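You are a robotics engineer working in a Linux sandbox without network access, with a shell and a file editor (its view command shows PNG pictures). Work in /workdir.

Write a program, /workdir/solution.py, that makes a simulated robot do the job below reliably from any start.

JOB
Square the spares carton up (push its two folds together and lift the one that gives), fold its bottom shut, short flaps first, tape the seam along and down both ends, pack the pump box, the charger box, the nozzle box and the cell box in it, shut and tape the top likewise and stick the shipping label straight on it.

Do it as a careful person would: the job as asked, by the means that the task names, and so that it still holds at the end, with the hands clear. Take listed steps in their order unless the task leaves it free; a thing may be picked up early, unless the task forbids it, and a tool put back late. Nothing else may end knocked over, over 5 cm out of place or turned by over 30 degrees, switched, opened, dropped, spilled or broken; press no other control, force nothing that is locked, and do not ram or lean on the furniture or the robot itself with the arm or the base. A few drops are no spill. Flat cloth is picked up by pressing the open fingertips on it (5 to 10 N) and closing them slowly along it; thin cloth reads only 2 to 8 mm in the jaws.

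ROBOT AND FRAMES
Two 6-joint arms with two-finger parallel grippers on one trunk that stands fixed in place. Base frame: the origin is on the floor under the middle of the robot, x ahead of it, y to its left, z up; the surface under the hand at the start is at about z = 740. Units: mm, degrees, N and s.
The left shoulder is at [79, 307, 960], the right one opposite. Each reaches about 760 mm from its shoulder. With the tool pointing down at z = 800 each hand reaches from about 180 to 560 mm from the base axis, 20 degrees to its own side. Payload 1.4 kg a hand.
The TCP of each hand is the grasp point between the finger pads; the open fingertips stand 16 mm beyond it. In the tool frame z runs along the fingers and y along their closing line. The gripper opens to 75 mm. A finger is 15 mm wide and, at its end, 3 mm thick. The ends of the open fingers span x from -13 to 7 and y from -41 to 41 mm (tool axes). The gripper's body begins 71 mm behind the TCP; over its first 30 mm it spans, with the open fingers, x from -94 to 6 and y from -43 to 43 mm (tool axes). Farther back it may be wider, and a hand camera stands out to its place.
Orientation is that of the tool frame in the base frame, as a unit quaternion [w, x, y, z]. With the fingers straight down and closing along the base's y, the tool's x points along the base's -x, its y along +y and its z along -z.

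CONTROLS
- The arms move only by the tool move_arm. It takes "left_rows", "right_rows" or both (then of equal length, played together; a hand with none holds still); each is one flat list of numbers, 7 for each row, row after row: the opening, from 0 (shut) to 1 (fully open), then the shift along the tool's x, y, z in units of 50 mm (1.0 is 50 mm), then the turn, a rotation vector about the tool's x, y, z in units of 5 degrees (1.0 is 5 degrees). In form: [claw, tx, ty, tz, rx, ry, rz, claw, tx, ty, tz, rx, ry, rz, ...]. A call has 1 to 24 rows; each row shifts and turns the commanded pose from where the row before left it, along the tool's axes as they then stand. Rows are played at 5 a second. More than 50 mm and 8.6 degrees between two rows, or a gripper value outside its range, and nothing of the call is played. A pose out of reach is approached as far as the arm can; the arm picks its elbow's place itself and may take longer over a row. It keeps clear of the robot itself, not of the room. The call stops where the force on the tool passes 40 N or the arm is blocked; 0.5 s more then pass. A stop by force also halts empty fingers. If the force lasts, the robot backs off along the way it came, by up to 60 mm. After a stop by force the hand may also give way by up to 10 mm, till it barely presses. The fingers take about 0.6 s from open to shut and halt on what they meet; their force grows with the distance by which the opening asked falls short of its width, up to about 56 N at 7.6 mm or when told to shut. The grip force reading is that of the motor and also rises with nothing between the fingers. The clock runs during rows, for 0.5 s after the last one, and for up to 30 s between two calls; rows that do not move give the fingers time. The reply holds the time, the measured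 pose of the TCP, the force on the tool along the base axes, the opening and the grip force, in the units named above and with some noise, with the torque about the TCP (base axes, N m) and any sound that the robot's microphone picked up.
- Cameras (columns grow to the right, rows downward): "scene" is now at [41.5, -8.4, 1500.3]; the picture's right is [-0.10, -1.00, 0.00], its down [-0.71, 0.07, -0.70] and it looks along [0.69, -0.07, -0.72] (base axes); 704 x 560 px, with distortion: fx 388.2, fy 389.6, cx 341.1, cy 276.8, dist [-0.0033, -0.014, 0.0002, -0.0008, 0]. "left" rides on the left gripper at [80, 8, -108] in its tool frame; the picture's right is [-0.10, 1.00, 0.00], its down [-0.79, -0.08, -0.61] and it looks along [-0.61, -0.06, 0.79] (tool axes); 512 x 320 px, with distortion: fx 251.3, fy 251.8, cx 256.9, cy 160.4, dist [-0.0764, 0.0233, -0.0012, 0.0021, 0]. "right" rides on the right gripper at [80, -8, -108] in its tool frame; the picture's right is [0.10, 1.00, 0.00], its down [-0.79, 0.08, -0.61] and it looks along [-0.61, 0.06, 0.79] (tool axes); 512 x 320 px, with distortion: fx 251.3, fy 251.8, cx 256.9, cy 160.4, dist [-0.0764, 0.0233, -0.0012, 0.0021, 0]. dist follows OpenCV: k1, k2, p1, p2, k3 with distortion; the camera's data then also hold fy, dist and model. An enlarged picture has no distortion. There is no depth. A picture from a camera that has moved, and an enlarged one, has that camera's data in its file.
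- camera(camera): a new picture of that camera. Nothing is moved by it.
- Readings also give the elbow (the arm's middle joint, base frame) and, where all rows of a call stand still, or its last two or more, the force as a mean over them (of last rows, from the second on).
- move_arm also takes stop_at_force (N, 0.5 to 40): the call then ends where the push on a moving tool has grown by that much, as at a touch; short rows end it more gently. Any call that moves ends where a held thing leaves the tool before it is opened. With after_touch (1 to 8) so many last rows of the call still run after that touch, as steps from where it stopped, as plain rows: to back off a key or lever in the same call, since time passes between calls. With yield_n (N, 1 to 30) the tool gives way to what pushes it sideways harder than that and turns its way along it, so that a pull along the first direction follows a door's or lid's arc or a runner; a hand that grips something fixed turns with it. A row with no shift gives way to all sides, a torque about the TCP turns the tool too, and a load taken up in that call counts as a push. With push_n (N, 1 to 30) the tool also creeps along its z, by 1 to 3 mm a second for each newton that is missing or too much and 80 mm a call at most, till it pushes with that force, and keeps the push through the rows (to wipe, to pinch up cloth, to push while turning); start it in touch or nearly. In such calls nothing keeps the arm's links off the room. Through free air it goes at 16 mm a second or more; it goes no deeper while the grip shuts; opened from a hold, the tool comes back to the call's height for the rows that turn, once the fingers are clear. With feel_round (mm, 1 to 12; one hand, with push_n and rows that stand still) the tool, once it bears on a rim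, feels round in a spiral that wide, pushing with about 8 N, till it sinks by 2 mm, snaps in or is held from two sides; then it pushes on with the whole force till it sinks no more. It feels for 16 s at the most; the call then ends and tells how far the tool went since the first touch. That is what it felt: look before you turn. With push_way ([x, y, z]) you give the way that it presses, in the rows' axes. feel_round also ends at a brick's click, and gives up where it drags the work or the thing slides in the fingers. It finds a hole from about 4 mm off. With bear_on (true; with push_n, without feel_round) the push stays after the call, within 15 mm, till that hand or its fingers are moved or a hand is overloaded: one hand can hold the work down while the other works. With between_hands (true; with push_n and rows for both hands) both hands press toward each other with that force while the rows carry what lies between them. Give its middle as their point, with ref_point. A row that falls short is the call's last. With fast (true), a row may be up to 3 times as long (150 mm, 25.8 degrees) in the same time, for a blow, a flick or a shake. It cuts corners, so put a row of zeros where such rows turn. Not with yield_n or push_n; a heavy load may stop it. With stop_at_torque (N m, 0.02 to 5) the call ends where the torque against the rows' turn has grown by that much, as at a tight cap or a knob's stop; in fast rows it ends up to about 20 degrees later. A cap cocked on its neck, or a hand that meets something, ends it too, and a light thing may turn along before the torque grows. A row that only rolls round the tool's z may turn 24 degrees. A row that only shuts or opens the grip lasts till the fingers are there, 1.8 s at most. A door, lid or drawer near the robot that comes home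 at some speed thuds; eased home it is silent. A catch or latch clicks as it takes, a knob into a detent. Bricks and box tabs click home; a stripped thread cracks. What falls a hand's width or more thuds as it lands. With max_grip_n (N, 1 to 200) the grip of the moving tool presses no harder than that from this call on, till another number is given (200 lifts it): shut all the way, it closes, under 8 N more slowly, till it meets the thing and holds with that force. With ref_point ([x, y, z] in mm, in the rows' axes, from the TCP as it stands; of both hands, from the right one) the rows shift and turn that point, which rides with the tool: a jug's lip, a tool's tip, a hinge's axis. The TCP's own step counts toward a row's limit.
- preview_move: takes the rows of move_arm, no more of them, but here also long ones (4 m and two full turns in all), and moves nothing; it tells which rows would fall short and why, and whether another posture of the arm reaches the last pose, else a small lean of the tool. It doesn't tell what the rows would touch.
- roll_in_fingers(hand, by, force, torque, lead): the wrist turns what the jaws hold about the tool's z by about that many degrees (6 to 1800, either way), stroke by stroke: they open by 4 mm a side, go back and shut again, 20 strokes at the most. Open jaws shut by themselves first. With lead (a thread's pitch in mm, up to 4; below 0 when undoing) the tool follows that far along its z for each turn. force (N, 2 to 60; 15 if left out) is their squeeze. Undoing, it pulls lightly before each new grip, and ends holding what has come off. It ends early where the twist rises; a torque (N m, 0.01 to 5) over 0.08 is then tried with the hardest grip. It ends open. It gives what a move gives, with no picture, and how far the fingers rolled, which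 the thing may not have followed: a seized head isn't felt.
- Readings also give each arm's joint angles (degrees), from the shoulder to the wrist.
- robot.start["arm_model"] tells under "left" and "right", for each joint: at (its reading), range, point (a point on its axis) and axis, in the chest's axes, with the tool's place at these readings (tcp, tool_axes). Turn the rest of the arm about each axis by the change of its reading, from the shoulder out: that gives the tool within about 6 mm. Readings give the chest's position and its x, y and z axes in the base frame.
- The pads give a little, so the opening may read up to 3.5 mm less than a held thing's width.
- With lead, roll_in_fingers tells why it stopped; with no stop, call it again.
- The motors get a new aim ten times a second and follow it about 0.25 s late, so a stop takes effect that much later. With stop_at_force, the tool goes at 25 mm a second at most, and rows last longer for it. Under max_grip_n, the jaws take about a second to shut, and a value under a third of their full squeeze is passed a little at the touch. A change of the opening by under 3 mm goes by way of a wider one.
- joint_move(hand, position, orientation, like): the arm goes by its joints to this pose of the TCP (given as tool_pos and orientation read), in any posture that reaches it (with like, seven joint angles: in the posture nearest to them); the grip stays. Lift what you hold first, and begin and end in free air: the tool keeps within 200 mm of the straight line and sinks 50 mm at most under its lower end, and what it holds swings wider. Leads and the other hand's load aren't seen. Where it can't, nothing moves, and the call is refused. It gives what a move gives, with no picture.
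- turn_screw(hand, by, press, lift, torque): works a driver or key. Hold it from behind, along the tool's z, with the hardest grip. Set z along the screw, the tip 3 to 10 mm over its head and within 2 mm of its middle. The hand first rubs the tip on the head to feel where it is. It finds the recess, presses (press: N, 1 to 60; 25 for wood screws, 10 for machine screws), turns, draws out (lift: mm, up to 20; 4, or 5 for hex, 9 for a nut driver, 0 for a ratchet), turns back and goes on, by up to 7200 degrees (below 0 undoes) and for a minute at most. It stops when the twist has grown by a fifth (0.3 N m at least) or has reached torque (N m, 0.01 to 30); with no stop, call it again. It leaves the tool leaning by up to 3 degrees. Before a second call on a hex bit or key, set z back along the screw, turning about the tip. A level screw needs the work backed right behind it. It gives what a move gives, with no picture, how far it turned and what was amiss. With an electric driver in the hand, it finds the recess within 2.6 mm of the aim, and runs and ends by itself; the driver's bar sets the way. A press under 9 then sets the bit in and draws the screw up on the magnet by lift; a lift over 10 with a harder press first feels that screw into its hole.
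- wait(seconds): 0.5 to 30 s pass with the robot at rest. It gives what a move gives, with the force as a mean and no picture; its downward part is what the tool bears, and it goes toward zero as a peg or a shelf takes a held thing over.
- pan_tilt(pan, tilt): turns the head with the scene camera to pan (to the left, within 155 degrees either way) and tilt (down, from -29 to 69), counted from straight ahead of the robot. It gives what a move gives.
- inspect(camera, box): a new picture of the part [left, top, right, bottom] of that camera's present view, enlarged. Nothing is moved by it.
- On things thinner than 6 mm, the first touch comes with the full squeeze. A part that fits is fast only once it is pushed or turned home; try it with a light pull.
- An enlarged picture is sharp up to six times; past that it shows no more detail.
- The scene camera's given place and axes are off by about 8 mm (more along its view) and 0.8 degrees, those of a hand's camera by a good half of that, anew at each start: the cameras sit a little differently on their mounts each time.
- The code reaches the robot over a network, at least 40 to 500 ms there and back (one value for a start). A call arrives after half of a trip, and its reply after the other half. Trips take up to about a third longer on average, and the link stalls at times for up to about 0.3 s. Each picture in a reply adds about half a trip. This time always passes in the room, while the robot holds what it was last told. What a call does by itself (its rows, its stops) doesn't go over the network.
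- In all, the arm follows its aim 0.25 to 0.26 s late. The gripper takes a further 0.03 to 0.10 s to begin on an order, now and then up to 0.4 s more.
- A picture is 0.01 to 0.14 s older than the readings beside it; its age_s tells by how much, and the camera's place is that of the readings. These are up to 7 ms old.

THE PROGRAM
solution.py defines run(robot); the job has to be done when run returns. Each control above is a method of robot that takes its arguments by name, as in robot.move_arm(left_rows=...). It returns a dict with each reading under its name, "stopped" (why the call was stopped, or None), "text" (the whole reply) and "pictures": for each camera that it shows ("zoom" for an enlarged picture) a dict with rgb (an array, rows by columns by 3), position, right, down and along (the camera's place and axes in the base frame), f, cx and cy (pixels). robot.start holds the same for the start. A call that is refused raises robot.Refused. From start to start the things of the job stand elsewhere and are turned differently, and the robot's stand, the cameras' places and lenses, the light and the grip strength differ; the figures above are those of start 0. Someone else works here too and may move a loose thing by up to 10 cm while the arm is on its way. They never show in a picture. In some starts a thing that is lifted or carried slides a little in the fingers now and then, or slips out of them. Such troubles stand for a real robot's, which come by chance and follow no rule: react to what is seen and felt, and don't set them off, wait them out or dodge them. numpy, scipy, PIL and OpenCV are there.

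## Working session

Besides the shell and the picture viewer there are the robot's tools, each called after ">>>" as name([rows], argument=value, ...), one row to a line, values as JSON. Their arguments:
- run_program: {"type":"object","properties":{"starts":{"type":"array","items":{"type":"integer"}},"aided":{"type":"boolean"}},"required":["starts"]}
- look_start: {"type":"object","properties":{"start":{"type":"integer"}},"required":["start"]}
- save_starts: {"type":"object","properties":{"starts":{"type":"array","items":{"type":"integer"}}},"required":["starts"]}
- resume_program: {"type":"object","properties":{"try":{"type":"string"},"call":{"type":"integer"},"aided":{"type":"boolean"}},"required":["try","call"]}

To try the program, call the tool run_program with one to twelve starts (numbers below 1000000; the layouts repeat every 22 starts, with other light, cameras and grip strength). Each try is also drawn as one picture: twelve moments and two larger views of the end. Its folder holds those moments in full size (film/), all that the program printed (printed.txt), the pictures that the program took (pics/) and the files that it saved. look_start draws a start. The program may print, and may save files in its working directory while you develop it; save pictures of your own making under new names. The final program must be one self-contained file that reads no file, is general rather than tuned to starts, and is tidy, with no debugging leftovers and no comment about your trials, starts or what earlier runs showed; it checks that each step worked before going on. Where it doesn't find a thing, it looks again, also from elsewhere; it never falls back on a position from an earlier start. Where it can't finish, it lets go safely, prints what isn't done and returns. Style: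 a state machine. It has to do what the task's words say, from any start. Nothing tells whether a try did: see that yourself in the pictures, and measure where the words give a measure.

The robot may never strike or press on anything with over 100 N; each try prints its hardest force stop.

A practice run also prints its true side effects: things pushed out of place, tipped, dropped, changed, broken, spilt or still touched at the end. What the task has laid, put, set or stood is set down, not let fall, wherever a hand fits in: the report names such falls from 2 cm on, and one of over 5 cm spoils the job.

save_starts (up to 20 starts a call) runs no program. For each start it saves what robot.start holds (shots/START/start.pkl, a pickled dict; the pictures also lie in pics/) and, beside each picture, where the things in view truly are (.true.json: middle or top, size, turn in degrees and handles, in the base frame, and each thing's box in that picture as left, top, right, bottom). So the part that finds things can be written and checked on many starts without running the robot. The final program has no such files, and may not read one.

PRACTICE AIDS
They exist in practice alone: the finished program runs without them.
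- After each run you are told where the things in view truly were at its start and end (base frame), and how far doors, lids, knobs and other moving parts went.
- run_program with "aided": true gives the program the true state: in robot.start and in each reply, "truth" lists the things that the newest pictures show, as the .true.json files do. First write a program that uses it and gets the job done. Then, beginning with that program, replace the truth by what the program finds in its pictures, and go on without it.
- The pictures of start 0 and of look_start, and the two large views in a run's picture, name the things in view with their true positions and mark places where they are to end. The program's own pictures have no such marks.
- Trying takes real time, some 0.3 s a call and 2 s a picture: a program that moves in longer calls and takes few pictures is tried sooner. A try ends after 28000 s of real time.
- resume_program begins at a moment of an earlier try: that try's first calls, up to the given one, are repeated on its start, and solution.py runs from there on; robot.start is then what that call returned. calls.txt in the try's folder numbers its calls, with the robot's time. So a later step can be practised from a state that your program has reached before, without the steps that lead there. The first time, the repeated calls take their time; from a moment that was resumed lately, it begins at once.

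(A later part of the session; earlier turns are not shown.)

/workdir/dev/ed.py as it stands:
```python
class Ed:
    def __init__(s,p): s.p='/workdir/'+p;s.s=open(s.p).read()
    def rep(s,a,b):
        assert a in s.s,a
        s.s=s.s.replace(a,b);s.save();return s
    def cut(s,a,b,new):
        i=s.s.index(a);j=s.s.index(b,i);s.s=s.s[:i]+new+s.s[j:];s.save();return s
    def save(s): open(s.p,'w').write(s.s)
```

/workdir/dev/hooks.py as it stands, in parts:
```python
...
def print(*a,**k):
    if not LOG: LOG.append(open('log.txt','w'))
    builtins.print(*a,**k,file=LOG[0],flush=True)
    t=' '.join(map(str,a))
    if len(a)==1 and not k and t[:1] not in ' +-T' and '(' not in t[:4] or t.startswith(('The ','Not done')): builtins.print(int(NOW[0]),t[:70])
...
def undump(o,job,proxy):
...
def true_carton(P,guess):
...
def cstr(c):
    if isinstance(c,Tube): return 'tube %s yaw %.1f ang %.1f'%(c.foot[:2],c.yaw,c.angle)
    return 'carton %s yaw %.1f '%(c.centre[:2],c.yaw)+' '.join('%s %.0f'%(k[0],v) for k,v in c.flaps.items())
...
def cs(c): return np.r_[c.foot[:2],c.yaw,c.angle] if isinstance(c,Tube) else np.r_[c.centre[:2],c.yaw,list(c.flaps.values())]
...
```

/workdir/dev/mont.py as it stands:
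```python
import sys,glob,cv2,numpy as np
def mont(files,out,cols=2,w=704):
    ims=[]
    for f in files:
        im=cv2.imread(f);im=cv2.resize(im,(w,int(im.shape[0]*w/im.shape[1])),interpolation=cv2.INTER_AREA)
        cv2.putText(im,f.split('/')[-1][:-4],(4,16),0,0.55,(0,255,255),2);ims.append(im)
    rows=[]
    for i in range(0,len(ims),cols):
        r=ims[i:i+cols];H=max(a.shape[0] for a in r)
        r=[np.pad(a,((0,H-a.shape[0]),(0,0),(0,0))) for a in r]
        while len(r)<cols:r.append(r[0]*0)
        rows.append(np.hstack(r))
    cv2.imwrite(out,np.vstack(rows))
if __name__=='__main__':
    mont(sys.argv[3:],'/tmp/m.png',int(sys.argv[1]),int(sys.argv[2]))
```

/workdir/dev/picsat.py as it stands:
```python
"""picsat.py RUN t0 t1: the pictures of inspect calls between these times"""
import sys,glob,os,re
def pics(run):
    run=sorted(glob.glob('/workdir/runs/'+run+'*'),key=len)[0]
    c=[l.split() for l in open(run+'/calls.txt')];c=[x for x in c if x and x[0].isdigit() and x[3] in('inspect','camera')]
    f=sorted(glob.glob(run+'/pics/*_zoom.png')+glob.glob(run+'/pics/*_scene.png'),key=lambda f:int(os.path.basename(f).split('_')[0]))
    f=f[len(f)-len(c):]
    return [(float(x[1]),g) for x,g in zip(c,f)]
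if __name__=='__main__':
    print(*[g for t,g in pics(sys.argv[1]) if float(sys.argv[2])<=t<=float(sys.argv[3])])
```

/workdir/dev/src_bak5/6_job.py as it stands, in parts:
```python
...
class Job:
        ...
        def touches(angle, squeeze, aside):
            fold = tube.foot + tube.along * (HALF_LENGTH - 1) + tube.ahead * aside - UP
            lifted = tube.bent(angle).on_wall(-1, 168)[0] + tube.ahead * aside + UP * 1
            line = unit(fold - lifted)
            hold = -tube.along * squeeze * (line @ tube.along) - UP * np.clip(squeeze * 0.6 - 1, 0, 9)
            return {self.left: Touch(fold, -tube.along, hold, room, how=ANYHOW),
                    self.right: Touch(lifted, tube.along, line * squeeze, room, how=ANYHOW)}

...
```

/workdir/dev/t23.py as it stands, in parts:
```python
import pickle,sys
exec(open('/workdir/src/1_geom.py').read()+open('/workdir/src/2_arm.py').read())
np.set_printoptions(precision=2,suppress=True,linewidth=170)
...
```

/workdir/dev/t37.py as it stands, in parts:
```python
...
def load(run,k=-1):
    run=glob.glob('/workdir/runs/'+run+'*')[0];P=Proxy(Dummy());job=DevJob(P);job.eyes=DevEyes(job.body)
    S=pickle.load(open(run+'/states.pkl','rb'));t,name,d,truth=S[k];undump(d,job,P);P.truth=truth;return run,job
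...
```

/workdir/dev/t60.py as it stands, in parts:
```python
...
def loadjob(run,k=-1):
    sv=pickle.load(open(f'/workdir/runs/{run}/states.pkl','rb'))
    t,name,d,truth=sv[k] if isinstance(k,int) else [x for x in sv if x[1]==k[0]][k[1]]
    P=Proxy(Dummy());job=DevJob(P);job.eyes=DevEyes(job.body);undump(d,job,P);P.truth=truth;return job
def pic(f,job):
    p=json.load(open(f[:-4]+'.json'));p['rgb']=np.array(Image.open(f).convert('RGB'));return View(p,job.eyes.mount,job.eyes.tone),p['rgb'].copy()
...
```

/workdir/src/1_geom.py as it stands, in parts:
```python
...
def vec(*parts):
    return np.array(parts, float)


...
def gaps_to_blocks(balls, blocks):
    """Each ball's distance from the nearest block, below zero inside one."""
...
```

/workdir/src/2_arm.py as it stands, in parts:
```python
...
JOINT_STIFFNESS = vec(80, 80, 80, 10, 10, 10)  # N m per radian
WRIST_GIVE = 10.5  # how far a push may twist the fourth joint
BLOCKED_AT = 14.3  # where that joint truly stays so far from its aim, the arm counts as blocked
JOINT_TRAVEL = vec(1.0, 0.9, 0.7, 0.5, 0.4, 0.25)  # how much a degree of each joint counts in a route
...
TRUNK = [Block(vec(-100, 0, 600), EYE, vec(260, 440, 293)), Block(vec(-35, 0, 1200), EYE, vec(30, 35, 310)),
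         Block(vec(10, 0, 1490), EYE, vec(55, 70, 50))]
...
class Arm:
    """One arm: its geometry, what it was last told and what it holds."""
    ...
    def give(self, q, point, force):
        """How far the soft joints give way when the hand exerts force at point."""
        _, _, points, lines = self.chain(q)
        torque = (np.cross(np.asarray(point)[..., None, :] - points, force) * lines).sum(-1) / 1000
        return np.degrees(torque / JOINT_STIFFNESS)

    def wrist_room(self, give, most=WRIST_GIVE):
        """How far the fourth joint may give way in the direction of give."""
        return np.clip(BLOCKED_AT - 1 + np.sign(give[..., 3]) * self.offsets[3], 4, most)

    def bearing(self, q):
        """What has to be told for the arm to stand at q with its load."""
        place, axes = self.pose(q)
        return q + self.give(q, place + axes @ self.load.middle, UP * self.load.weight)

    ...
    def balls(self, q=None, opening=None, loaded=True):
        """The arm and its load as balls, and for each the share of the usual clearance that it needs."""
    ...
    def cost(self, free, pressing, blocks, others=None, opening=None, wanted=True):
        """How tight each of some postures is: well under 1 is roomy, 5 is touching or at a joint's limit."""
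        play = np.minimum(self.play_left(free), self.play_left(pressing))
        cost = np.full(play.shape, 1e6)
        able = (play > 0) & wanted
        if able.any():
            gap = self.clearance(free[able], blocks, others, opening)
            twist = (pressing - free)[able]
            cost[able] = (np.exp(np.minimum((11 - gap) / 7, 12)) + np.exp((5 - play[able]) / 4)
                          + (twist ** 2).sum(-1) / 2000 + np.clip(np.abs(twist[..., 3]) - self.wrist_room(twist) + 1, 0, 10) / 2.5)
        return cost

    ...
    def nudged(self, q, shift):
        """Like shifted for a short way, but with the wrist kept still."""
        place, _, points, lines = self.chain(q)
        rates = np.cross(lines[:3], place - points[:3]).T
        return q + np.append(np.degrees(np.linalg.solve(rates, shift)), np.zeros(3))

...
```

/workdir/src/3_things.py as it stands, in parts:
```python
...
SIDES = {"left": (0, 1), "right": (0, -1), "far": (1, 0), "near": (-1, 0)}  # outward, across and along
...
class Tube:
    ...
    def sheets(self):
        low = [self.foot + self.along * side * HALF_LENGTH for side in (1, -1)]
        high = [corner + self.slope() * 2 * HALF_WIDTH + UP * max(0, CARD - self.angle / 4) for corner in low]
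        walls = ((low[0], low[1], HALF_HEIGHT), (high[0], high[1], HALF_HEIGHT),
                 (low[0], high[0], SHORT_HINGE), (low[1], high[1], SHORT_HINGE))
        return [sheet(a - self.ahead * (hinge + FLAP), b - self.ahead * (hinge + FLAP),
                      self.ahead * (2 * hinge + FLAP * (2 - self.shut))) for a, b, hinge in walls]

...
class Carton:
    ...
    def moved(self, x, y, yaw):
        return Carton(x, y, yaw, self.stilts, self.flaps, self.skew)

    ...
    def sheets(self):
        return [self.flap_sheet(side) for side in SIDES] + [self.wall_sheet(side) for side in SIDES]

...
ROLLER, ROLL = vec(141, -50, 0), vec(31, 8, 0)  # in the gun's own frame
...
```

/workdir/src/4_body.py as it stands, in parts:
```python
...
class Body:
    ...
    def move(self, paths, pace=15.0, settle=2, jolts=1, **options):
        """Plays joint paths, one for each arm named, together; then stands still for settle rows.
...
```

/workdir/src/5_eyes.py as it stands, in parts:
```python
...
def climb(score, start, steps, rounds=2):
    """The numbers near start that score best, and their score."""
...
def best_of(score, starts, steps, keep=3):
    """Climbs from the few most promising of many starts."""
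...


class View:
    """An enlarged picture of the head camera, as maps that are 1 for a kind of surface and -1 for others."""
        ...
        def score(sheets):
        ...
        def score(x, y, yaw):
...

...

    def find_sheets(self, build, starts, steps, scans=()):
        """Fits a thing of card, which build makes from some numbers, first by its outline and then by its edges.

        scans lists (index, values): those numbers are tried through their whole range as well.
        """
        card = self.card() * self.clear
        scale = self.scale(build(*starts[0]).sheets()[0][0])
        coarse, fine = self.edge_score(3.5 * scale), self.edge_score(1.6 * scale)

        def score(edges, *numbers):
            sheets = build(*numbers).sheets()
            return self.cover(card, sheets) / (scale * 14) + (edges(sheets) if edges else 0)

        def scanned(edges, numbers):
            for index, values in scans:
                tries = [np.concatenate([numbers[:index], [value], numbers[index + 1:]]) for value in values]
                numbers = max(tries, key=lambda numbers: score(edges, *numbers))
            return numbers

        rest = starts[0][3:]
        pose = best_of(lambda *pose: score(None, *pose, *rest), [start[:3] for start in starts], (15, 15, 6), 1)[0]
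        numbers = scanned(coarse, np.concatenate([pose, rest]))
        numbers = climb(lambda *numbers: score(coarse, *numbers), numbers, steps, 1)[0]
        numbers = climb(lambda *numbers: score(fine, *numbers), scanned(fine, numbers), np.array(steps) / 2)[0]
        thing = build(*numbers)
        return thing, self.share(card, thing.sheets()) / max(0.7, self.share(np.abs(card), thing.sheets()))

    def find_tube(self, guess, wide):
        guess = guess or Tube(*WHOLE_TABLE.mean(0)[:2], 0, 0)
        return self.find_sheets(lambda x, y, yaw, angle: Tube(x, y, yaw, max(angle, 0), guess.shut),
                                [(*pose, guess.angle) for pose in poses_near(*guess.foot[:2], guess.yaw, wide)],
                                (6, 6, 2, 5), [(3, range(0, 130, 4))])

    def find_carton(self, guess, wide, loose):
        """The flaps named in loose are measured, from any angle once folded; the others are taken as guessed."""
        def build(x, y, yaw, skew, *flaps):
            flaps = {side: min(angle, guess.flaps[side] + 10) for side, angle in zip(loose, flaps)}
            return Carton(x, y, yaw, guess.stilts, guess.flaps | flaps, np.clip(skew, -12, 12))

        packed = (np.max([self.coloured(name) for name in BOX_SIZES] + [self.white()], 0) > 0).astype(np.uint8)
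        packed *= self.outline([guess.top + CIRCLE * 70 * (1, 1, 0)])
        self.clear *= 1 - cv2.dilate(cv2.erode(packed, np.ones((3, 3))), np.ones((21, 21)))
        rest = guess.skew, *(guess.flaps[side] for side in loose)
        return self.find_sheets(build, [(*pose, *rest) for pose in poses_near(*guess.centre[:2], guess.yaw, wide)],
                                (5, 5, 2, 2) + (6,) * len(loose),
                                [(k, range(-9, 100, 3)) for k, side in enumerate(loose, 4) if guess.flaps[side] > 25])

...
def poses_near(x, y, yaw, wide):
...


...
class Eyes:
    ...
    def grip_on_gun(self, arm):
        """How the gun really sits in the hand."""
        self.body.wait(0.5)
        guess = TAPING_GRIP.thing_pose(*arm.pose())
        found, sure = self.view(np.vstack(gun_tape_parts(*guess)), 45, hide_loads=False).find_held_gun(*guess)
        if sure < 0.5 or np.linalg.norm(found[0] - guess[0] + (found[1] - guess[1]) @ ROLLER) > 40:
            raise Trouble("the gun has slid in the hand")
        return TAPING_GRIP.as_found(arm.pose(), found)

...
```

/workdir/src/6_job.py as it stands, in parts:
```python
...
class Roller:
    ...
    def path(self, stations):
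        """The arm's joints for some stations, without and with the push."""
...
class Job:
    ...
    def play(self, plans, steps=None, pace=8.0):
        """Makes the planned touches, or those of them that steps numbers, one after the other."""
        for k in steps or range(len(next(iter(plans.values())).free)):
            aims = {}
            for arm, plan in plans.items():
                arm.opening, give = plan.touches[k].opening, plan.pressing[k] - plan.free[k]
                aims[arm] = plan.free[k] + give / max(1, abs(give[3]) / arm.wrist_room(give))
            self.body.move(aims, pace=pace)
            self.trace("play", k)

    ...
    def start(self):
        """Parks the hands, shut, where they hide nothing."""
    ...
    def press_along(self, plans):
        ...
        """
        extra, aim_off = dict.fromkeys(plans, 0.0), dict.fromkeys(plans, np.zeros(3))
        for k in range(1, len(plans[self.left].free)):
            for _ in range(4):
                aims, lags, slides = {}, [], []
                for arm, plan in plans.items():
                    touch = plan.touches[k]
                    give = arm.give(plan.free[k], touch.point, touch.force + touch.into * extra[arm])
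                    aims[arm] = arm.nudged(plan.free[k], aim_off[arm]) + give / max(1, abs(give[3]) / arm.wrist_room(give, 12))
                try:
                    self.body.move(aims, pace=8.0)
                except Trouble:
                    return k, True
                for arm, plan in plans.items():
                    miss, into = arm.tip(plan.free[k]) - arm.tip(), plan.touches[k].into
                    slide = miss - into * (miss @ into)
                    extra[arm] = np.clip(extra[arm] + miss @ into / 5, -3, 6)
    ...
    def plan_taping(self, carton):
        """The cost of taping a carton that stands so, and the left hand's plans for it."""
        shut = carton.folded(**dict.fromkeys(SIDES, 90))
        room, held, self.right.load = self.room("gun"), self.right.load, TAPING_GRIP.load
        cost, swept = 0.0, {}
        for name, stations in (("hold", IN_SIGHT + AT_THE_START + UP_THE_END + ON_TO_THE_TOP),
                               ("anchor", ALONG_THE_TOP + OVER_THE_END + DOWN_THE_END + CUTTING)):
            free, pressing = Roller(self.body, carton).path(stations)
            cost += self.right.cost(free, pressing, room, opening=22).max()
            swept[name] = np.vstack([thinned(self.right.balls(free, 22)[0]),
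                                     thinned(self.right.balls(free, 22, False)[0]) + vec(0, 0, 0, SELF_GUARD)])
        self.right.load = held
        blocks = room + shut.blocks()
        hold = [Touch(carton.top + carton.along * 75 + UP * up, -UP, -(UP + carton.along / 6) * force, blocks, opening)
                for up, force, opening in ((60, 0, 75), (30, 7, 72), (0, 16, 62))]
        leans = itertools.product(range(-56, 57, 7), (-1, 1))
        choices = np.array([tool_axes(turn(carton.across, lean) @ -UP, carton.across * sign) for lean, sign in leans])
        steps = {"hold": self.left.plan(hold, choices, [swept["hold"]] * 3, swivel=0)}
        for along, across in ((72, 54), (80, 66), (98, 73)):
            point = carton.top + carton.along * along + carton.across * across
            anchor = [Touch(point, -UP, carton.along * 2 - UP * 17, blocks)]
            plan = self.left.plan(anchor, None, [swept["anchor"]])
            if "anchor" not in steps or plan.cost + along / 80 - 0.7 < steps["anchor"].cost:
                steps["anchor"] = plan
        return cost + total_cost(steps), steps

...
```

```bash
cd /workdir && export OMP_NUM_THREADS=1 OPENBLAS_NUM_THREADS=1; grep -n "wrist_room\|WRIST_GIVE" src/*.py | cut -c1-170; python - <<'E'
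import sys;sys.path.insert(0,'dev')
from ed import Ed
e=Ed('src/2_arm.py')
e.rep('''WRIST_GIVE = 10.5  # how far a push may twist the fourth joint
BLOCKED_AT = 14.3  # where that joint truly''','''WRIST_GIVE = 10.5  # how far a push may twist a joint of the wrist
BLOCKED_AT = 14.3  # where a joint truly''')
e.rep('''    def wrist_room(self, give, most=WRIST_GIVE):
        """How far the fourth joint may give way in the direction of give."""
        return np.clip(BLOCKED_AT - 1 + np.sign(give[..., 3]) * self.offsets[3], 4, most)
''','''    def wrist_room(self, give, most=WRIST_GIVE):
        """How far the wrist's joints may give way in the direction of give."""
        return np.clip(BLOCKED_AT - vec(1, 2, 2) + np.sign(give[..., 3:]) * self.offsets[3:], 4, most + vec(0, 1, 1))

    def bearable(self, give, most=WRIST_GIVE):
        """As much of give as the wrist bears."""
        return give / max(1, (np.abs(give[3:]) / self.wrist_room(give, most)).max())
''')
e.rep('''            cost[able] = (np.exp(np.minimum((11 - gap) / 7, 12)) + np.exp((5 - play[able]) / 4)
                          + (twist ** 2).sum(-1) / 2000 + np.clip(np.abs(twist[..., 3]) - self.wrist_room(twist) + 1, 0, 10) / 2.5)
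''','''            strain = np.clip(np.abs(twist[..., 3:]) - self.wrist_room(twist) + 1, 0, 10) @ vec(0.4, 0.2, 0.2)
            cost[able] = (np.exp(np.minimum((11 - gap) / 7, 12)) + np.exp((5 - play[able]) / 4)
                          + (twist ** 2).sum(-1) / 2000 + strain)
''')
e=Ed('src/6_job.py')
e.rep('''            aims = {}
            for arm, plan in plans.items():
                arm.opening, give = plan.touches[k].opening, plan.pressing[k] - plan.free[k]
                aims[arm] = plan.free[k] + give / max(1, abs(give[3]) / arm.wrist_room(give))
            self.body.move(aims, pace=pace)
''','''            gives = {arm: arm.bearable(plan.pressing[k] - plan.free[k]) for arm, plan in plans.items()}
            for arm, plan in plans.items():
                arm.opening = plan.touches[k].opening
            try:
                self.body.move({arm: plan.free[k] + gives[arm] for arm, plan in plans.items()}, pace=pace)
            except Trouble as trouble:
                if "blocked" not in str(trouble):
                    raise
                self.body.move({arm: plan.free[k] + 0.75 * gives[arm] for arm, plan in plans.items()}, pace=pace)
''')
e.rep('''aims[arm] = arm.nudged(plan.free[k], aim_off[arm]) + give / max(1, abs(give[3]) / arm.wrist_room(give, 12))''','''aims[arm] = arm.nudged(plan.free[k], aim_off[arm]) + arm.bearable(give, 12)''')
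e.rep('''            cost += self.right.cost(free, pressing, room, opening=22).max()
''','''            as_drawn = gaps_to_blocks(Arm("right").balls(pressing, 22)[0], TRUNK[1:]).min()  # the robot's own guard
            cost += self.right.cost(free, pressing, room, opening=22).max() + math.exp(min((8 - as_drawn) / 6, 4))
''')
E
python dev/build.py; cat > /tmp/a.py <<'E'
exec(open('/workdir/dev/t60.py').read().split("\nif __name__=='__main__':\n    job")[0])
P=builtins.print
for run,k in(('104_start338',1),('104_start349',0),('104_start349',1),('104_start331',1),('104_start339',1),('101_start224',1)):
    try: job=loadjob(run,('tape',k))
    except Exception as e: P(run,e);continue
    c=job.carton;cost,steps=job.plan_taping(c)
    p=steps['anchor'];P(run,k,cstr(c),'spot',job.spot,'leaflet',vec(*job.leaflet),'cost %.2f'%cost,'anchor',p.free[0],'give',p.pressing[0]-p.free[0])
    for pos in (c.centre[:2],job.spot):
        P('   ',pos,[round(job.plan_taping(c.moved(*pos,y))[0],1) for y in range(20,44,3)])
E
time python /tmp/a.py
```

```text
src/2_arm.py:6:WRIST_GIVE = 10.5  # how far a push may twist the fourth joint
src/2_arm.py:123:    def wrist_room(self, give, most=WRIST_GIVE):
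src/2_arm.py:181:                          + (twist ** 2).sum(-1) / 2000 + np.clip(np.abs(twist[..., 3]) - self.wrist_room(twist) + 1, 0, 10) / 2.5)
src/4_body.py:111:        arrived = "blocked" in stopped and all(np.abs(arm.read - aim).max() < WRIST_GIVE + 1 for arm, aim in aims.items())
src/6_job.py:288:                aims[arm] = plan.free[k] + give / max(1, abs(give[3]) / arm.wrist_room(give))
src/6_job.py:722:                    aims[arm] = arm.nudged(plan.free[k], aim_off[arm]) + give / max(1, abs(give[3]) / arm.wrist_room(give, 12))
104_start338 1 carton [ 410.8 -275.6] yaw 26.6 l 92 r 92 f 53 n 48 spot [ 420. -270.] leaflet [ 647.7 -314.1   -0.2] cost 1.81 anchor [ 38.1  67.   45.6  36.3  27.2 -49.9] give [-0.2  7.   4.2  8.8 11.9  0.1]
    [ 410.8 -275.6] [np.float64(8.9), np.float64(2.5), np.float64(2.0), np.float64(1.4), np.float64(1.6), np.float64(2.3), np.float64(2.9), np.float64(4.3)]
    [ 420. -270.] [np.float64(16.3), np.float64(2.8), np.float64(1.6), np.float64(1.5), np.float64(1.2), np.float64(1.7), np.float64(2.1), np.float64(3.0)]
104_start349 0 carton [ 382.  -201.3] yaw 34.9 l 92 r 93 f 51 n 53 spot [ 382.1 -200. ] leaflet [ 577.1 -285.3   -0.2] cost 2.11 anchor [ 36.9  43.7  63.6  44.   37.7 -25.6] give [-0.   6.   4.   7.6 11.  -1.5]
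    [ 382.  -201.3] [np.float64(91.7), np.float64(14.6), np.float64(3.4), np.float64(1.7), np.float64(1.4), np.float64(2.1), np.float64(7.1), np.float64(31.9)]
    [ 382.1 -200. ] [np.float64(95.1), np.float64(15.2), np.float64(3.6), np.float64(1.7), np.float64(1.4), np.float64(2.1), np.float64(6.9), np.float64(31.1)]
104_start349 1 carton [ 372.7 -200.7] yaw 37.1 l 93 r 95 f 52 n 53 spot [ 382.1 -200. ] leaflet [ 577.1 -285.3   -0.2] cost 22.31 anchor [39.  58.7 49.8 57.6 53.3 -1.6] give [-0.   6.   3.4  2.9 10.1 -2.4]
    [ 372.7 -200.7] [np.float64(7.8), np.float64(4.5), np.float64(4.2), np.float64(3.4), np.float64(4.7), np.float64(8.8), np.float64(35.5), np.float64(57.9)]
    [ 382.1 -200. ] [np.float64(9.6), np.float64(4.1), np.float64(3.3), np.float64(3.4), np.float64(3.7), np.float64(4.2), np.float64(9.5), np.float64(34.5)]
104_start331 1 carton [ 389.8 -151.9] yaw 29.4 l 87 r 97 f 49 n 50 spot [ 392.3 -150. ] leaflet [ 587.3 -187.5   -2.2] cost 2.76 anchor [ 27.4  40.   90.5  27.6  38.6 -27.7] give [-0.2  5.6  3.7  6.9 11.7 -1.6]
    [ 389.8 -151.9] [np.float64(31.3), np.float64(8.5), np.float64(4.0), np.float64(2.8), np.float64(2.7), np.float64(3.3), np.float64(3.0), np.float64(3.4)]
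    [ 392.3 -150. ] [np.float64(37.1), np.float64(9.2), np.float64(4.2), np.float64(2.7), np.float64(2.9), np.float64(3.2), np.float64(3.0), np.float64(3.6)]
104_start339 1 carton [ 450.6 -163.7] yaw 36.7 l 87 r 92 f 51 n 49 spot [ 461. -160.] leaflet [ 709.  -289.2    0.4] cost 0.85 anchor [ 27.6  51.1  70.5  35.3  37.8 -27.2] give [-0.2  6.3  4.   7.6 11.1 -1.6]
    [ 450.6 -163.7] [np.float64(543.0), np.float64(85.6), np.float64(12.3), np.float64(4.4), np.float64(1.7), np.float64(0.9), np.float64(0.9), np.float64(0.9)]
    [ 461. -160.] [np.float64(1246.6), np.float64(151.4), np.float64(27.7), np.float64(7.5), np.float64(2.4), np.float64(1.6), np.float64(0.8), np.float64(0.9)]
101_start224 1 carton [ 332.6 -169.4] yaw 28.3 l 87 r 95 f 96 n 97 spot [ 339.6 -170. ] leaflet [ 534.6 -225.6   -1.4] cost 6.21 anchor [35.7 29.1 88.5 33.8 49.5 12.7] give [-0.1  5.3  4.1  8.2 10.8 -3. ]
    [ 332.6 -169.4] [np.float64(13.8), np.float64(5.8), np.float64(3.3), np.float64(7.8), np.float64(28.8), np.float64(95.9), np.float64(230.5), np.float64(845.7)]
    [ 339.6 -170. ] [np.float64(18.8), np.float64(6.7), np.float64(2.9), np.float64(4.1), np.float64(11.7), np.float64(50.7), np.float64(119.1), np.float64(427.9)]
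real	1m4.889s
user	1m4.230s
sys	0m0.636s
```

```bash
cd /workdir && grep -h "gun seen-model" runs/104_start349/log.txt; echo; grep -h "gun seen-model" runs/10[14]_start*/log.txt | cut -c24-; grep -n "held up" -B3 runs/104_start349/log.txt | grep roll | cut -c1-120; python dev/picsat.py 104_start349 2150 2160; python dev/picsat.py 104_start349 1974 1980
```

```text
  gun seen-model roller [-3.3  7.5 -0.9] rot [1.8 1.  0.5] true-seen [10.5 -4.  -1.4]
  gun seen-model roller [ 7.5  6.4 -3. ] rot [ 1.4 -1.6 -0.1] true-seen [11.6 -5.   0.3]
  gun seen-model roller [19.5 22.5 -0.5] rot [3.6 0.3 0.2] true-seen [ 19.1 -17.4 -19.2]
  gun seen-model roller [ 8.6  7.4 -1.3] rot [ 1.7 -2.7  0. ] true-seen [11.7 -4.9 -1.3]
  gun seen-model roller [-1.8  5.7 -2.6] rot [ 1.2  0.8 -0.5] true-seen [11.6 -4.2  0.9]
  gun seen-model roller [1.5 9.4 1.5] rot [ 2.1  0.7 -0. ] true-seen [12.3 -5.3 -2.7]
  gun seen-model roller [ 3.9 10.1 -0.7] rot [ 1.7  1.5 -0.7] true-seen [13.1 -6.  -3.2]
  gun seen-model roller [ 4.1  9.1 -0.9] rot [ 2.2  0.6 -0.6] true-seen [12.3 -4.5 -2.2]

 [ 1.3  3.5 -0.7] rot [ 0.5 -0.3 -1.3] true-seen [3.1 0.8 2.9]
 [-0.8  0.7 -0.6] rot [-0.1  0.4 -1.7] true-seen [2.6 3.5 7.4]
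 [-0.1  2.7  0. ] rot [ 0.3 -0.  -1.1] true-seen [2.7 1.9 3.9]
 [11.7  0.9  0.3] rot [-0.1 -3.4 -0.4] true-seen [2.8 2.5 5. ]
 [-0.8  1.1  0.1] rot [ 0.3  0.3 -1.6] true-seen [3.2 3.8 5.1]
 [-2.   0.1  0.2] rot [ 0.1  0.6 -1.6] true-seen [2.4 3.9 6.2]
 [-1.   1.5  0.1] rot [ 0.2  0.4 -1.2] true-seen [2.4 3.  5.8]
 [-2.   2.1 -0.9] rot [ 0.4  0.7 -2. ] true-seen [2.3 3.5 6.2]
 [-1.7  1.1 -1.4] rot [ 0.3  0.7 -1.7] true-seen [1.6 4.3 6.8]
 [-5.   2.2 -0.3] rot [ 0.6  1.2 -1.3] true-seen [-1.1 -3.2  2.7]
 [-1.   2.4 -0.2] rot [ 0.4  1.  -1.7] true-seen [-0.4 -3.2  3.2]
 [-1.   1.3 -1.3] rot [ 0.4  0.2 -0.1] true-seen [-0.9  4.4  5. ]
 [-0.9  2.8 -1.2] rot [ 0.4  0.4 -2.2] true-seen [-4.2 10.4  5.2]
 [-5.2  4.2 -1.2] rot [ 1.   0.8 -2. ] true-seen [-3.   9.1  2.3]
 [-2.8  2.  -1.5] rot [ 0.   0.6 -2.2] true-seen [-4.4  9.3  5.1]
 [-0.3  3.1 -2.6] rot [ 0.4  0.8 -2.1] true-seen [-3.1  8.9  4.1]
 [-6.2  4.  -1.4] rot [ 0.9  1.1 -2. ] true-seen [-4.2  9.3  3.7]
 [6.6 4.9 0.2] rot [ 1.3 -1.8 -1.5] true-seen [-3.3  9.3  2. ]
 [12.3  1.  -2. ] rot [ 0.4 -3.  -1.5] true-seen [-5.2 11.7  5.4]
 [ 3.   5.7 -1.4] rot [ 1.9 -1.3 -1.5] true-seen [-3.4 -0.9  2.2]
 [ 4.9  6.5 -0.2] rot [ 1.7 -1.9 -1. ] true-seen [-3.5 -0.9  5. ]
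 [-0.3  4.1 -0. ] rot [ 0.9 -0.  -1.6] true-seen [-2.9 -1.9  6.2]
 [-2.2  0.8 -1.1] rot [0.5 0.9 0.5] true-seen [ 7.  -4.5  0.9]
 [12.6 -2.2 -2.3] rot [-0.7 -2.4  0.6] true-seen [-2.6 -0.6  4.4]
 [-1.5  0.8  1.1] rot [-0.2  0.4 -1.6] true-seen [-0.7 -1.2  3.4]
 [ 4.6 -3.2  0.7] rot [-0.8 -0.8  0.4] true-seen [-3.4  4.7  7.2]
 [ 0.7 -0.9  0.5] rot [-0.2  0.1 -0.2] true-seen [-3.5  4.   8. ]
 [-4.3  1.9 -0.3] rot [ 0.6  1.  -1.8] true-seen [-1.6  5.2  3.6]
 [-4.7  3.  -0.5] rot [ 0.6  1.  -1.5] true-seen [-2.   3.5  4.8]
 [ 4.5 -2.9  0.5] rot [-0.9 -0.6 -1.7] true-seen [-1.1  2.   5.4]
 [ 3.8 -3.2  0.5] rot [-0.5 -0.6 -0.6] true-seen [-1.4  3.1  6. ]
 [-1.1  3.1 -1.4] rot [ 1.   0.6 -1.6] true-seen [10.2 -3.6  3.8]
 [-0.9  3.8 -0.4] rot [ 0.5  0.5 -1.9] true-seen [11.8 -6.3  3.2]
 [-4.1  2.4 -0.8] rot [ 0.5  1.1 -1.3] true-seen [1.7 3.7 6.8]
 [ 1.1 -2.3 -0.1] rot [-0.6  0.5 -1.8] true-seen [3.  4.3 6.6]
 [-0.6 -1.1  0.2] rot [-0.3  0.1 -1.3] true-seen [4.1 3.  6.1]
 [-0.2 -1.  -0.4] rot [-0.1 -0.   0.3] true-seen [-6.1 10.2  5.1]
 [-1.4 -0.5  0.5] rot [-0.2  0.5 -0.8] true-seen [-7.   7.9  5.4]
 [-3.7 -2.3 -0.9] rot [-0.4  0.5 -0.1] true-seen [-2.1  4.1  5.4]
 [-2.9 -0.9  0. ] rot [-0.3  0.7 -1.5] true-seen [-1.2  2.8  4. ]
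 [ 9.9 -0.8  0.3] rot [-0.3 -3.3 -0. ] true-seen [-1.6  2.   3.4]
 [6.8 4.3 2. ] rot [ 1.2 -1.8 -0.4] true-seen [-0.1  0.4 -1.1]
 [-3.6  0.1  0.1] rot [ 0.2  0.7 -1.3] true-seen [-1.1  3.   3.5]
 [-8.   1.5  0.8] rot [ 1.5  1.4 -1.5] true-seen [-2.5  5.   2.9]
 [9.8 0.2 0.4] rot [ 0.1 -2.8 -0.3] true-seen [-1.8  2.5  3.5]
 [12.4  4.6 -1. ] rot [ 1.3 -2.3 -1. ] true-seen [-5.7  7.2  2.8]
 [-1.3  3.8 -0.8] rot [ 0.5  0.4 -1. ] true-seen [-6.   6.8  4. ]
 [-0.   4.  -2.1] rot [ 0.4  0.5 -1.4] true-seen [1.6 0.9 5.3]
 [ 0.6  7.2 -2. ] rot [ 1.4 -0.2 -1.9] true-seen [3.2 0.5 2.9]
 [-0.5 -0.8  0.2] rot [-0.   0.4 -1.4] true-seen [ 3.3 -1.1  5.6]
 [-2.9  3.3  0.2] rot [ 0.6  0.8 -1.4] true-seen [ 5.5 -3.6  3.9]
 [-3.3  7.5 -0.9] rot [1.8 1.  0.5] true-seen [10.5 -4.  -1.4]
 [ 7.5  6.4 -3. ] rot [ 1.4 -1.6 -0.1] true-seen [11.6 -5.   0.3]
 [19.5 22.5 -0.5] rot [3.6 0.3 0.2] true-seen [ 19.1 -17.4 -19.2]
 [ 8.6  7.4 -1.3] rot [ 1.7 -2.7  0. ] true-seen [11.7 -4.9 -1.3]
 [-1.8  5.7 -2.6] rot [ 1.2  0.8 -0.5] true-seen [11.6 -4.2  0.9]
 [1.5 9.4 1.5] rot [ 2.1  0.7 -0. ] true-seen [12.3 -5.3 -2.7]
 [ 3.9 10.1 -0.7] rot [ 1.7  1.5 -0.7] true-seen [13.1 -6.  -3.2]
 [ 4.1  9.1 -0.9] rot [ 2.2  0.6 -0.6] true-seen [12.3 -4.5 -2.2]
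154-    roll 144 -19 53 0 0 | -4 145 -10 | F [10.8 -2.5 -0.4] sh 0 5 -1 | ao 4 9 -7  [457.0, -148.0, 792.0] y-5
155-    roll 128 -19 53 -5 0 | -28 75 16 | F [5.4 1.8 2.1] sh 0 5 -1 | ao 10 9 -13 snap [457.0, -148.0, 792.0] y-5
177-    roll -108 11 0 0 -5 | -15 -113 -6 | F [ 0.2  1.6 -0.5] sh 0 13 -14 | ao 3 10 -2  [457.0, -148.0, 792.0] y-5
178-    roll -108 11 0 0 -8 | -18 -112 -28 | F [ 1.3  2.4 -2. ] sh 0 13 -14 | ao 9 16 -2  [457.0, -148.0, 792.0] y-5
179-    roll -80 11 0 0 -8 | -13 -109 -27 | F [0.2 4.7 0.1] sh 0 13 -14 | ao 15 22 -2  [457.0, -148.0, 792.0] y-5
215-    roll 144 -19 53 0 0 | -9 128 20 | F [ 8.5 -1.7  0.4] sh 0 6 0 | ao 9 13 -8  [451.0, -141.0, 792.0] y-5
253-    roll 144 -19 53 0 0 | -5 138 -2 | F [ 5.4  0.1 -0.2] sh 0 6 -2 | ao 4 11 -8  [451.0, -141.0, 792.0] y-5
254-    roll 128 -19 53 -5 0 | -30 76 18 | F [7.4 4.3 4.7] sh 0 6 -2 | ao 10 11 -14 snap [451.0, -141.0, 792.0] y-5
294-    roll 144 -19 53 0 0 | -12 131 15 | F [ 5.8 -0.4  1.4] sh 0 7 1 | ao 9 14 -7  [451.0, -141.0, 792.0] y-5
330-    roll 144 -19 53 0 0 | -11 128 16 | F [3.5 0.1 0.9] sh 0 7 2 | ao 8 11 -8  [452.0, -142.0, 792.0] y-5
368-    roll 144 -19 53 0 0 | -8 133 22 | F [ 2.9 -0.2  0.4] sh 0 7 6 | ao 7 12 -7  [452.0, -142.0, 792.0] y-5
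/workdir/runs/104_start349/pics/1074_zoom.png
/workdir/runs/104_start349/pics/988_zoom.png
```

```bash
cd /workdir && python dev/mont.py 2 600 runs/104_start349/pics/1074_zoom.png runs/104_start349/pics/988_zoom.png; grep -n "class Tube" -A125 src/3_things.py
```

```text
22:class Tube:
23-    """The carton as it lies on one long wall, from flat (angle 0) to square (angle 90); its far end may be shut."""
24-
25-    def __init__(self, x, y, yaw, angle, shut=False):
26-        self.foot = vec(x, y, TABLE_Z + CARD / 2)  # the middle of the wall that lies on the table
27-        self.yaw, self.angle, self.shut = yaw, angle, shut
28-        self.ahead, self.along = yawed(yaw)[:, 0], yawed(yaw)[:, 1]
29-
30-    def bent(self, angle, shove=0.0):
31-        """The same at another angle, and shoved to the right."""
32-        return Tube(*(self.foot - self.along * shove)[:2], self.yaw, angle, self.shut)
33-
34-    def slope(self):
35-        c, s = cos_sin(self.angle)
36-        return UP * s - self.along * c
37-
38-    def on_wall(self, side, up):
39-        """A point on the outside of the left (1) or right (-1) wall, and the direction into that wall."""
40-        into = side * np.cross(self.ahead, self.slope())
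41-        return self.foot + self.along * side * HALF_LENGTH + self.slope() * up - into * CARD / 2, into
42-
43-    def sheets(self):
44-        low = [self.foot + self.along * side * HALF_LENGTH for side in (1, -1)]
45-        high = [corner + self.slope() * 2 * HALF_WIDTH + UP * max(0, CARD - self.angle / 4) for corner in low]
46-        walls = ((low[0], low[1], HALF_HEIGHT), (high[0], high[1], HALF_HEIGHT),
47-                 (low[0], high[0], SHORT_HINGE), (low[1], high[1], SHORT_HINGE))
48-        return [sheet(a - self.ahead * (hinge + FLAP), b - self.ahead * (hinge + FLAP),
49-                      self.ahead * (2 * hinge + FLAP * (2 - self.shut))) for a, b, hinge in walls]
50-
51-    def blocks(self):
52-        return [sheet_block(corners) for corners in self.sheets()]
53-
54-    def middle(self):
55-        return self.foot + self.slope() * HALF_WIDTH
56-
57-
58-class Carton:
59-    """The squared carton standing on its lower flaps (stilts) or on its shut bottom.
60-
61-    flaps holds how far each upper flap is folded inward; yaw 0 puts the seam along the base's y, and skew
62-    is how far the end walls are out of square.
63-    """
64-
65-    def __init__(self, x, y, yaw, stilts, flaps=None, skew=0.0):
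66-        self.yaw, self.stilts, self.skew = yaw, stilts, skew
67-        self.centre = vec(x, y, TABLE_Z + HALF_HEIGHT + (FLAP if stilts else CARD / 2))
68-        self.axes = yawed(yaw)
69-        self.across, self.along = yawed(yaw + skew)[:, 0], self.axes[:, 1]
70-        self.flaps = dict.fromkeys(SIDES, 0.0) | (flaps or {})
71-        self.top = self.centre + UP * (HALF_HEIGHT + CARD / 2)
72-
73-    def folded(self, **flaps):
74-        return Carton(*self.centre[:2], self.yaw, self.stilts, self.flaps | flaps, self.skew)
75-
76-    def moved(self, x, y, yaw):
77-        return Carton(x, y, yaw, self.stilts, self.flaps, self.skew)
78-
79-    def middle(self):
80-        return self.centre
81-
82-    def seam_patches(self):
83-        """Patches along the seam and down the left end, which the tape has to cover."""
84-        ends = [self.top + self.along * along for along in np.linspace(-112, 112, 5)]
85-        corner = self.top + self.along * (HALF_LENGTH + CARD / 2)
86-        return [sheet(a - self.across * 9, a + self.across * 9, b - a)
87-                for a, b in (*zip(ends, ends[1:]), (corner - UP * 8, corner - UP * 36))]
88-
89-    def hinge(self, side):
90-        """The middle of a flap's hinge, the outward direction there, and half the hinge."""
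91-        across, along = SIDES[side]
92-        middle = self.centre + self.across * across * HALF_WIDTH + self.along * along * HALF_LENGTH
93-        if side in SHORT_FLAPS:
94-            out = vec(-self.across[1], self.across[0], 0) * along
95-            return middle + UP * SHORT_HINGE, out, self.across * (HALF_WIDTH - CARD)
96-        return middle + UP * HALF_HEIGHT, self.axes[:, 0] * across, self.along * (HALF_LENGTH - CARD / 2)
97-
98-    def on_flap(self, side, up, aside=0.0):
99-        """A point on the outside of a flap, and the direction into the flap."""
100-        middle, out, half = self.hinge(side)
101-        c, s = cos_sin(self.flaps[side])
102-        into = -out * c - UP * s
103-        return middle + (UP * c - out * s) * up + unit(half) * aside - into * CARD / 2, into
104-
105-    def flap_sheet(self, side):
106-        middle, out, half = self.hinge(side)
107-        c, s = cos_sin(self.flaps[side])
108-        return sheet(middle - half, middle + half, (UP * c - out * s) * FLAP)
109-
110-    def wall_sheet(self, side):
111-        middle = self.hinge(side)[0]
112-        half = self.across * HALF_WIDTH if side in SHORT_FLAPS else self.along * HALF_LENGTH
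113-        return sheet(middle - half, middle + half, UP * (TABLE_Z - middle[2]))
114-
115-    def sheets(self):
116-        return [self.flap_sheet(side) for side in SIDES] + [self.wall_sheet(side) for side in SIDES]
117-
118-    def blocks(self):
119-        return [sheet_block(corners) for corners in self.sheets()]
120-
121-
122-ROLLER, ROLL = vec(141, -50, 0), vec(31, 8, 0)  # in the gun's own frame
123-ROLLER_RADIUS = 12.5
124-GUN_BALLS = np.vstack([string_of_balls(ROLLER - UP * 14, ROLLER + UP * 14, 3, 13), [[112, -32, 0, 22]],
125-                       [[*(ROLL + yawed(a) @ AHEAD * 27), 29] for a in range(0, 360, 45)],
126-                       string_of_balls((-15, -17, 0), (-140, -17, 0), 6, 16)])
127-
128-
129-class Gun:
130-    """The tape gun as it lies on the table; its own x runs from the handle to the roller."""
131-
132-    def __init__(self, x, y, yaw):
133-        self.centre, self.yaw, self.axes = vec(x, y, TABLE_Z + 29), yaw, yawed(yaw)
134-
135-    def blocks(self):
136-        parts = ((ROLL, (54, 54, 29)), ((120, -38, 0), (34, 25, 29)), ((-78, -17, 0), (76, 13, 17)))
137-        return [Block(self.centre + self.axes @ middle, self.axes, vec(*half)) for middle, half in parts]
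138-
139-
140-class Grip:
141-    """Where the tool sits on a thing, in the thing's own frame; the thing's x leans the fingers, its y is pinched."""
142-
143-    def __init__(self, place, lean, side, width, load):
144-        c, s = cos_sin(lean)
145-        self.place, self.axes, self.width = place, tool_axes(AHEAD * s - UP * c, LEFT * side), width
146-        self.load = Load(placed(load.balls, -place @ self.axes, self.axes.T), load.weight,
147-                         (load.middle - place) @ self.axes, width)
```

View /tmp/m.png

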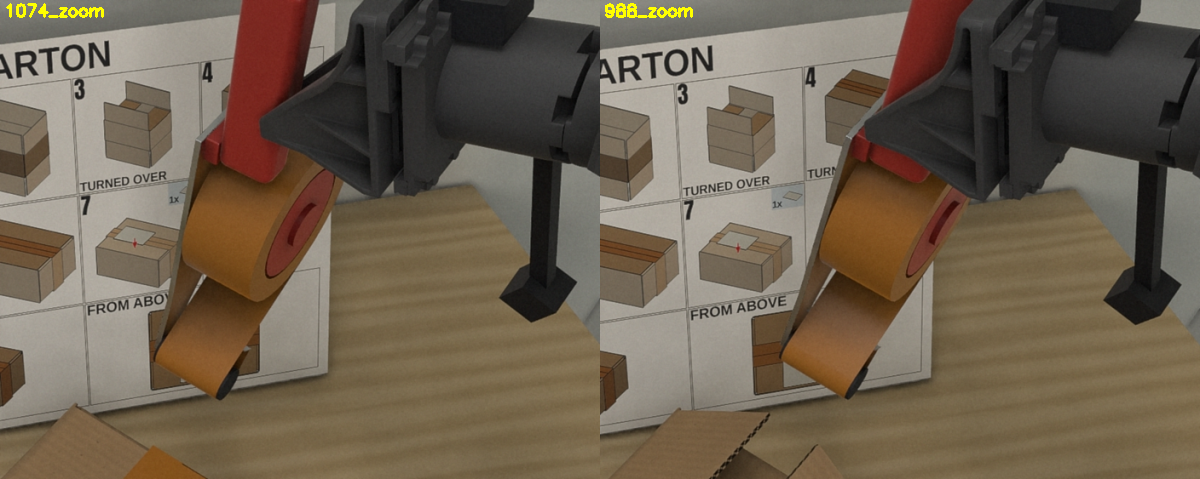

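```bash
cd /workdir && export OMP_NUM_THREADS=1 OPENBLAS_NUM_THREADS=1; python - <<'E'
import sys;sys.path.insert(0,'dev')
from ed import Ed
e=Ed('src/5_eyes.py')
e.rep('''@ ROLLER) > 40:''','''@ ROLLER) > 22:''')
e.rep('''        """Fits a thing of card, which build makes from some numbers, first by its outline and then by its edges.

        scans lists (index, values): those numbers are tried through their whole range as well.
        """
        card = self.card() * self.clear
        scale = self.scale(build(*starts[0]).sheets()[0][0])
''','''        """Fits a thing of card, which build makes from some numbers, first by its outline and then by its edges.

        The leaflet's drawings can lead the outline astray, so the edges are also tried from the guess and from turns
        of both. scans lists (index, values): those numbers are tried through their whole range as well.
        """
        card = self.card() * self.clear
        scale = self.scale(build(*guess).sheets()[0][0])
''')
e.rep('''    def find_sheets(self, build, starts, steps, scans=()):''','''    def find_sheets(self, build, guess, wide, steps, scans=()):''')
e.rep('''        rest = starts[0][3:]
        pose = best_of(lambda *pose: score(None, *pose, *rest), [start[:3] for start in starts], (15, 15, 6), 1)[0]
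        numbers = scanned(coarse, np.concatenate([pose, rest]))
        numbers = climb(lambda *numbers: score(coarse, *numbers), numbers, steps, 1)[0]
''','''        guess = vec(*guess)
        rough = best_of(lambda *pose: score(None, *pose, *guess[3:]), poses_near(*guess[:3], wide), (15, 15, 6), 1)[0]
        rest, shifts = scanned(coarse, np.append(rough, guess[3:]))[3:], itertools.product((-10, 0, 10), repeat=3)
        starts = [pose + vec(*shift) * (1, 1, 0.5) for shift, pose in itertools.product(shifts, (rough, guess[:3]))]
        starts = [rough, guess[:3], max(starts, key=lambda pose: score(coarse, *pose, *rest))]
        numbers = max((climb(lambda *numbers: score(coarse, *numbers), np.append(pose, rest), steps, 1) for pose in starts),
                      key=lambda found: found[1])[0]
''')
e.rep('''                                [(*pose, guess.angle) for pose in poses_near(*guess.foot[:2], guess.yaw, wide)],
                                (6, 6, 2, 5), [(3, range(0, 130, 4))])''','''                                (*guess.foot[:2], guess.yaw, guess.angle), wide, (6, 6, 2, 5), [(3, range(0, 130, 4))])''')
e.rep('''np.clip(skew, -12, 12))
''','''np.clip(skew, -slack, slack))
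''')
e.rep('''        def build(x, y, yaw, skew, *flaps):''','''        slack = 12 if guess.stilts else 3  # the taped bottom keeps it square

        def build(x, y, yaw, skew, *flaps):''')
e.rep('''        rest = guess.skew, *(guess.flaps[side] for side in loose)
        return self.find_sheets(build, [(*pose, *rest) for pose in poses_near(*guess.centre[:2], guess.yaw, wide)],
                                (5, 5, 2, 2) + (6,) * len(loose),
''','''        numbers = *guess.centre[:2], guess.yaw, guess.skew, *(guess.flaps[side] for side in loose)
        return self.find_sheets(build, numbers, wide, (5, 5, 2, 2) + (6,) * len(loose),
''')
E
python dev/build.py; cat dev/vis0.py | head -12; cat > dev/evalsee.py <<'E'
exec(open('/workdir/dev/t60.py').read().split("\nif __name__=='__main__':\n    job")[0])
import time
P_=builtins.print
part=int(sys.argv[1]);step=int(sys.argv[2]);out=[];T=0;n=0
job=loadjob('104_start334',('pack',0))
files=sorted(glob.glob('/workdir/runs/09[2-9]*/see_*.pkl'))[part::step]
for f in files:
    g,c,truth,mount,tone,z,clear=pickle.load(open(f,'rb'));g=undump(g,job,None);c=undump(c,job,None)
    if g is None: continue
    try: t=true_carton(type('P',(),dict(truth=truth))(),g)
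    except Exception: continue
    v=View(z,mount,tone);v.clear=clear.astype(np.float32);t0=time.time()
    if isinstance(g,Tube): r,sure=v.find_tube(g,False)
    else: r,sure=v.find_carton(g,False,tuple(k for k in SIDES if g.flaps[k]!=c.flaps[k]))
    T+=time.time()-t0;n+=1
    a,b=cs(c)-cs(t),cs(r)-cs(t)
    if np.abs(a-b)[:3].max()>2.5 or np.abs(a-b).max()>7 or sure<.75: P_(f[14:],type(g).__name__,'old',a.round(),'new',b.round(),'%.2f'%sure)
P_(n,T/n)
E
(timeout 280 python dev/evalsee.py 0 6 > /tmp/e0.txt 2>&1 & timeout 280 python dev/evalsee.py 3 6 > /tmp/e1.txt 2>&1; wait); cat /tmp/e0.txt /tmp/e1.txt | cut -c1-200; cat > /tmp/a.py <<'E'
exec(open('/workdir/dev/t60.py').read().split("\nif __name__=='__main__':\n    job")[0])
for f,st in (('703',('pack',0)),('834',('pack',3))):
  for stilts in (0,):
    job=loadjob('104_start334',st)
    v,im=pic(f'/workdir/runs/104_start334/pics/{f}_zoom.png',job)
    g=job.carton
    c,sure=v.find_carton(g,False,())
    builtins.print(cstr(g),g.skew,'->',cstr(c),c.skew,sure)
    t=true_carton(job.body.robot,g);builtins.print('true',cstr(t))
E
python /tmp/a.py
```

```text
exec(open('/workdir/dev/off0.py').read())
def loadpic(f):
    d=json.load(open(f.replace('.png','.json')));d['rgb']=cv2.imread(f)[...,::-1].copy();return d
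def truth_of(s):
    d={}
    for cam in ('left','right','scene'):
        T=json.load(open(f'/workdir/shots/{s}/pics/000_{cam}.true.json'));T=T['things'] if isinstance(T,dict) else T
        d.update({t['name']:t for t in T})
    f=f'/workdir/runs/039_start{s+22}/log.pkl'
    if os.path.exists(f): d.update(pickle.load(open(f,'rb'))['truth'])
    return d
def px(p,P):
95 0.6862070259295012
095_start16/see_0890.2.pkl Carton old [ 8.  7. -5. -8.  5. -0.  0.] new [ 1.  2. -1. -8.  5. -0.  0.] 0.87
095_start16/see_1736.8.pkl Carton old [-1.  3.  1. -1.  0. -0. -1.] new [-1.  3.  1. -1.  0. -0. -1.] 0.71
99 0.6755200901416817
carton [ 339.5 -180. ] yaw 2.0 l 0 r 0 f 0 n 0 0.0 -> carton [ 331.8 -179.8] yaw 1.9 l 0 r 0 f 0 n 0 1.2246756180329967 0.8876259934566824
true carton [ 336.4 -179.5] yaw 3.0 l -0 r 0 f 1 n 0
carton [ 367.  -178.8] yaw -12.1 l 0 r 0 f 0 n 0 12.0 -> carton [ 362.1 -177.4] yaw -4.7 l 0 r 0 f 0 n 0 3.0 0.9102844864651337
true carton [ 365.5 -175.9] yaw -4.0 l 0 r 0 f -1 n 0
```

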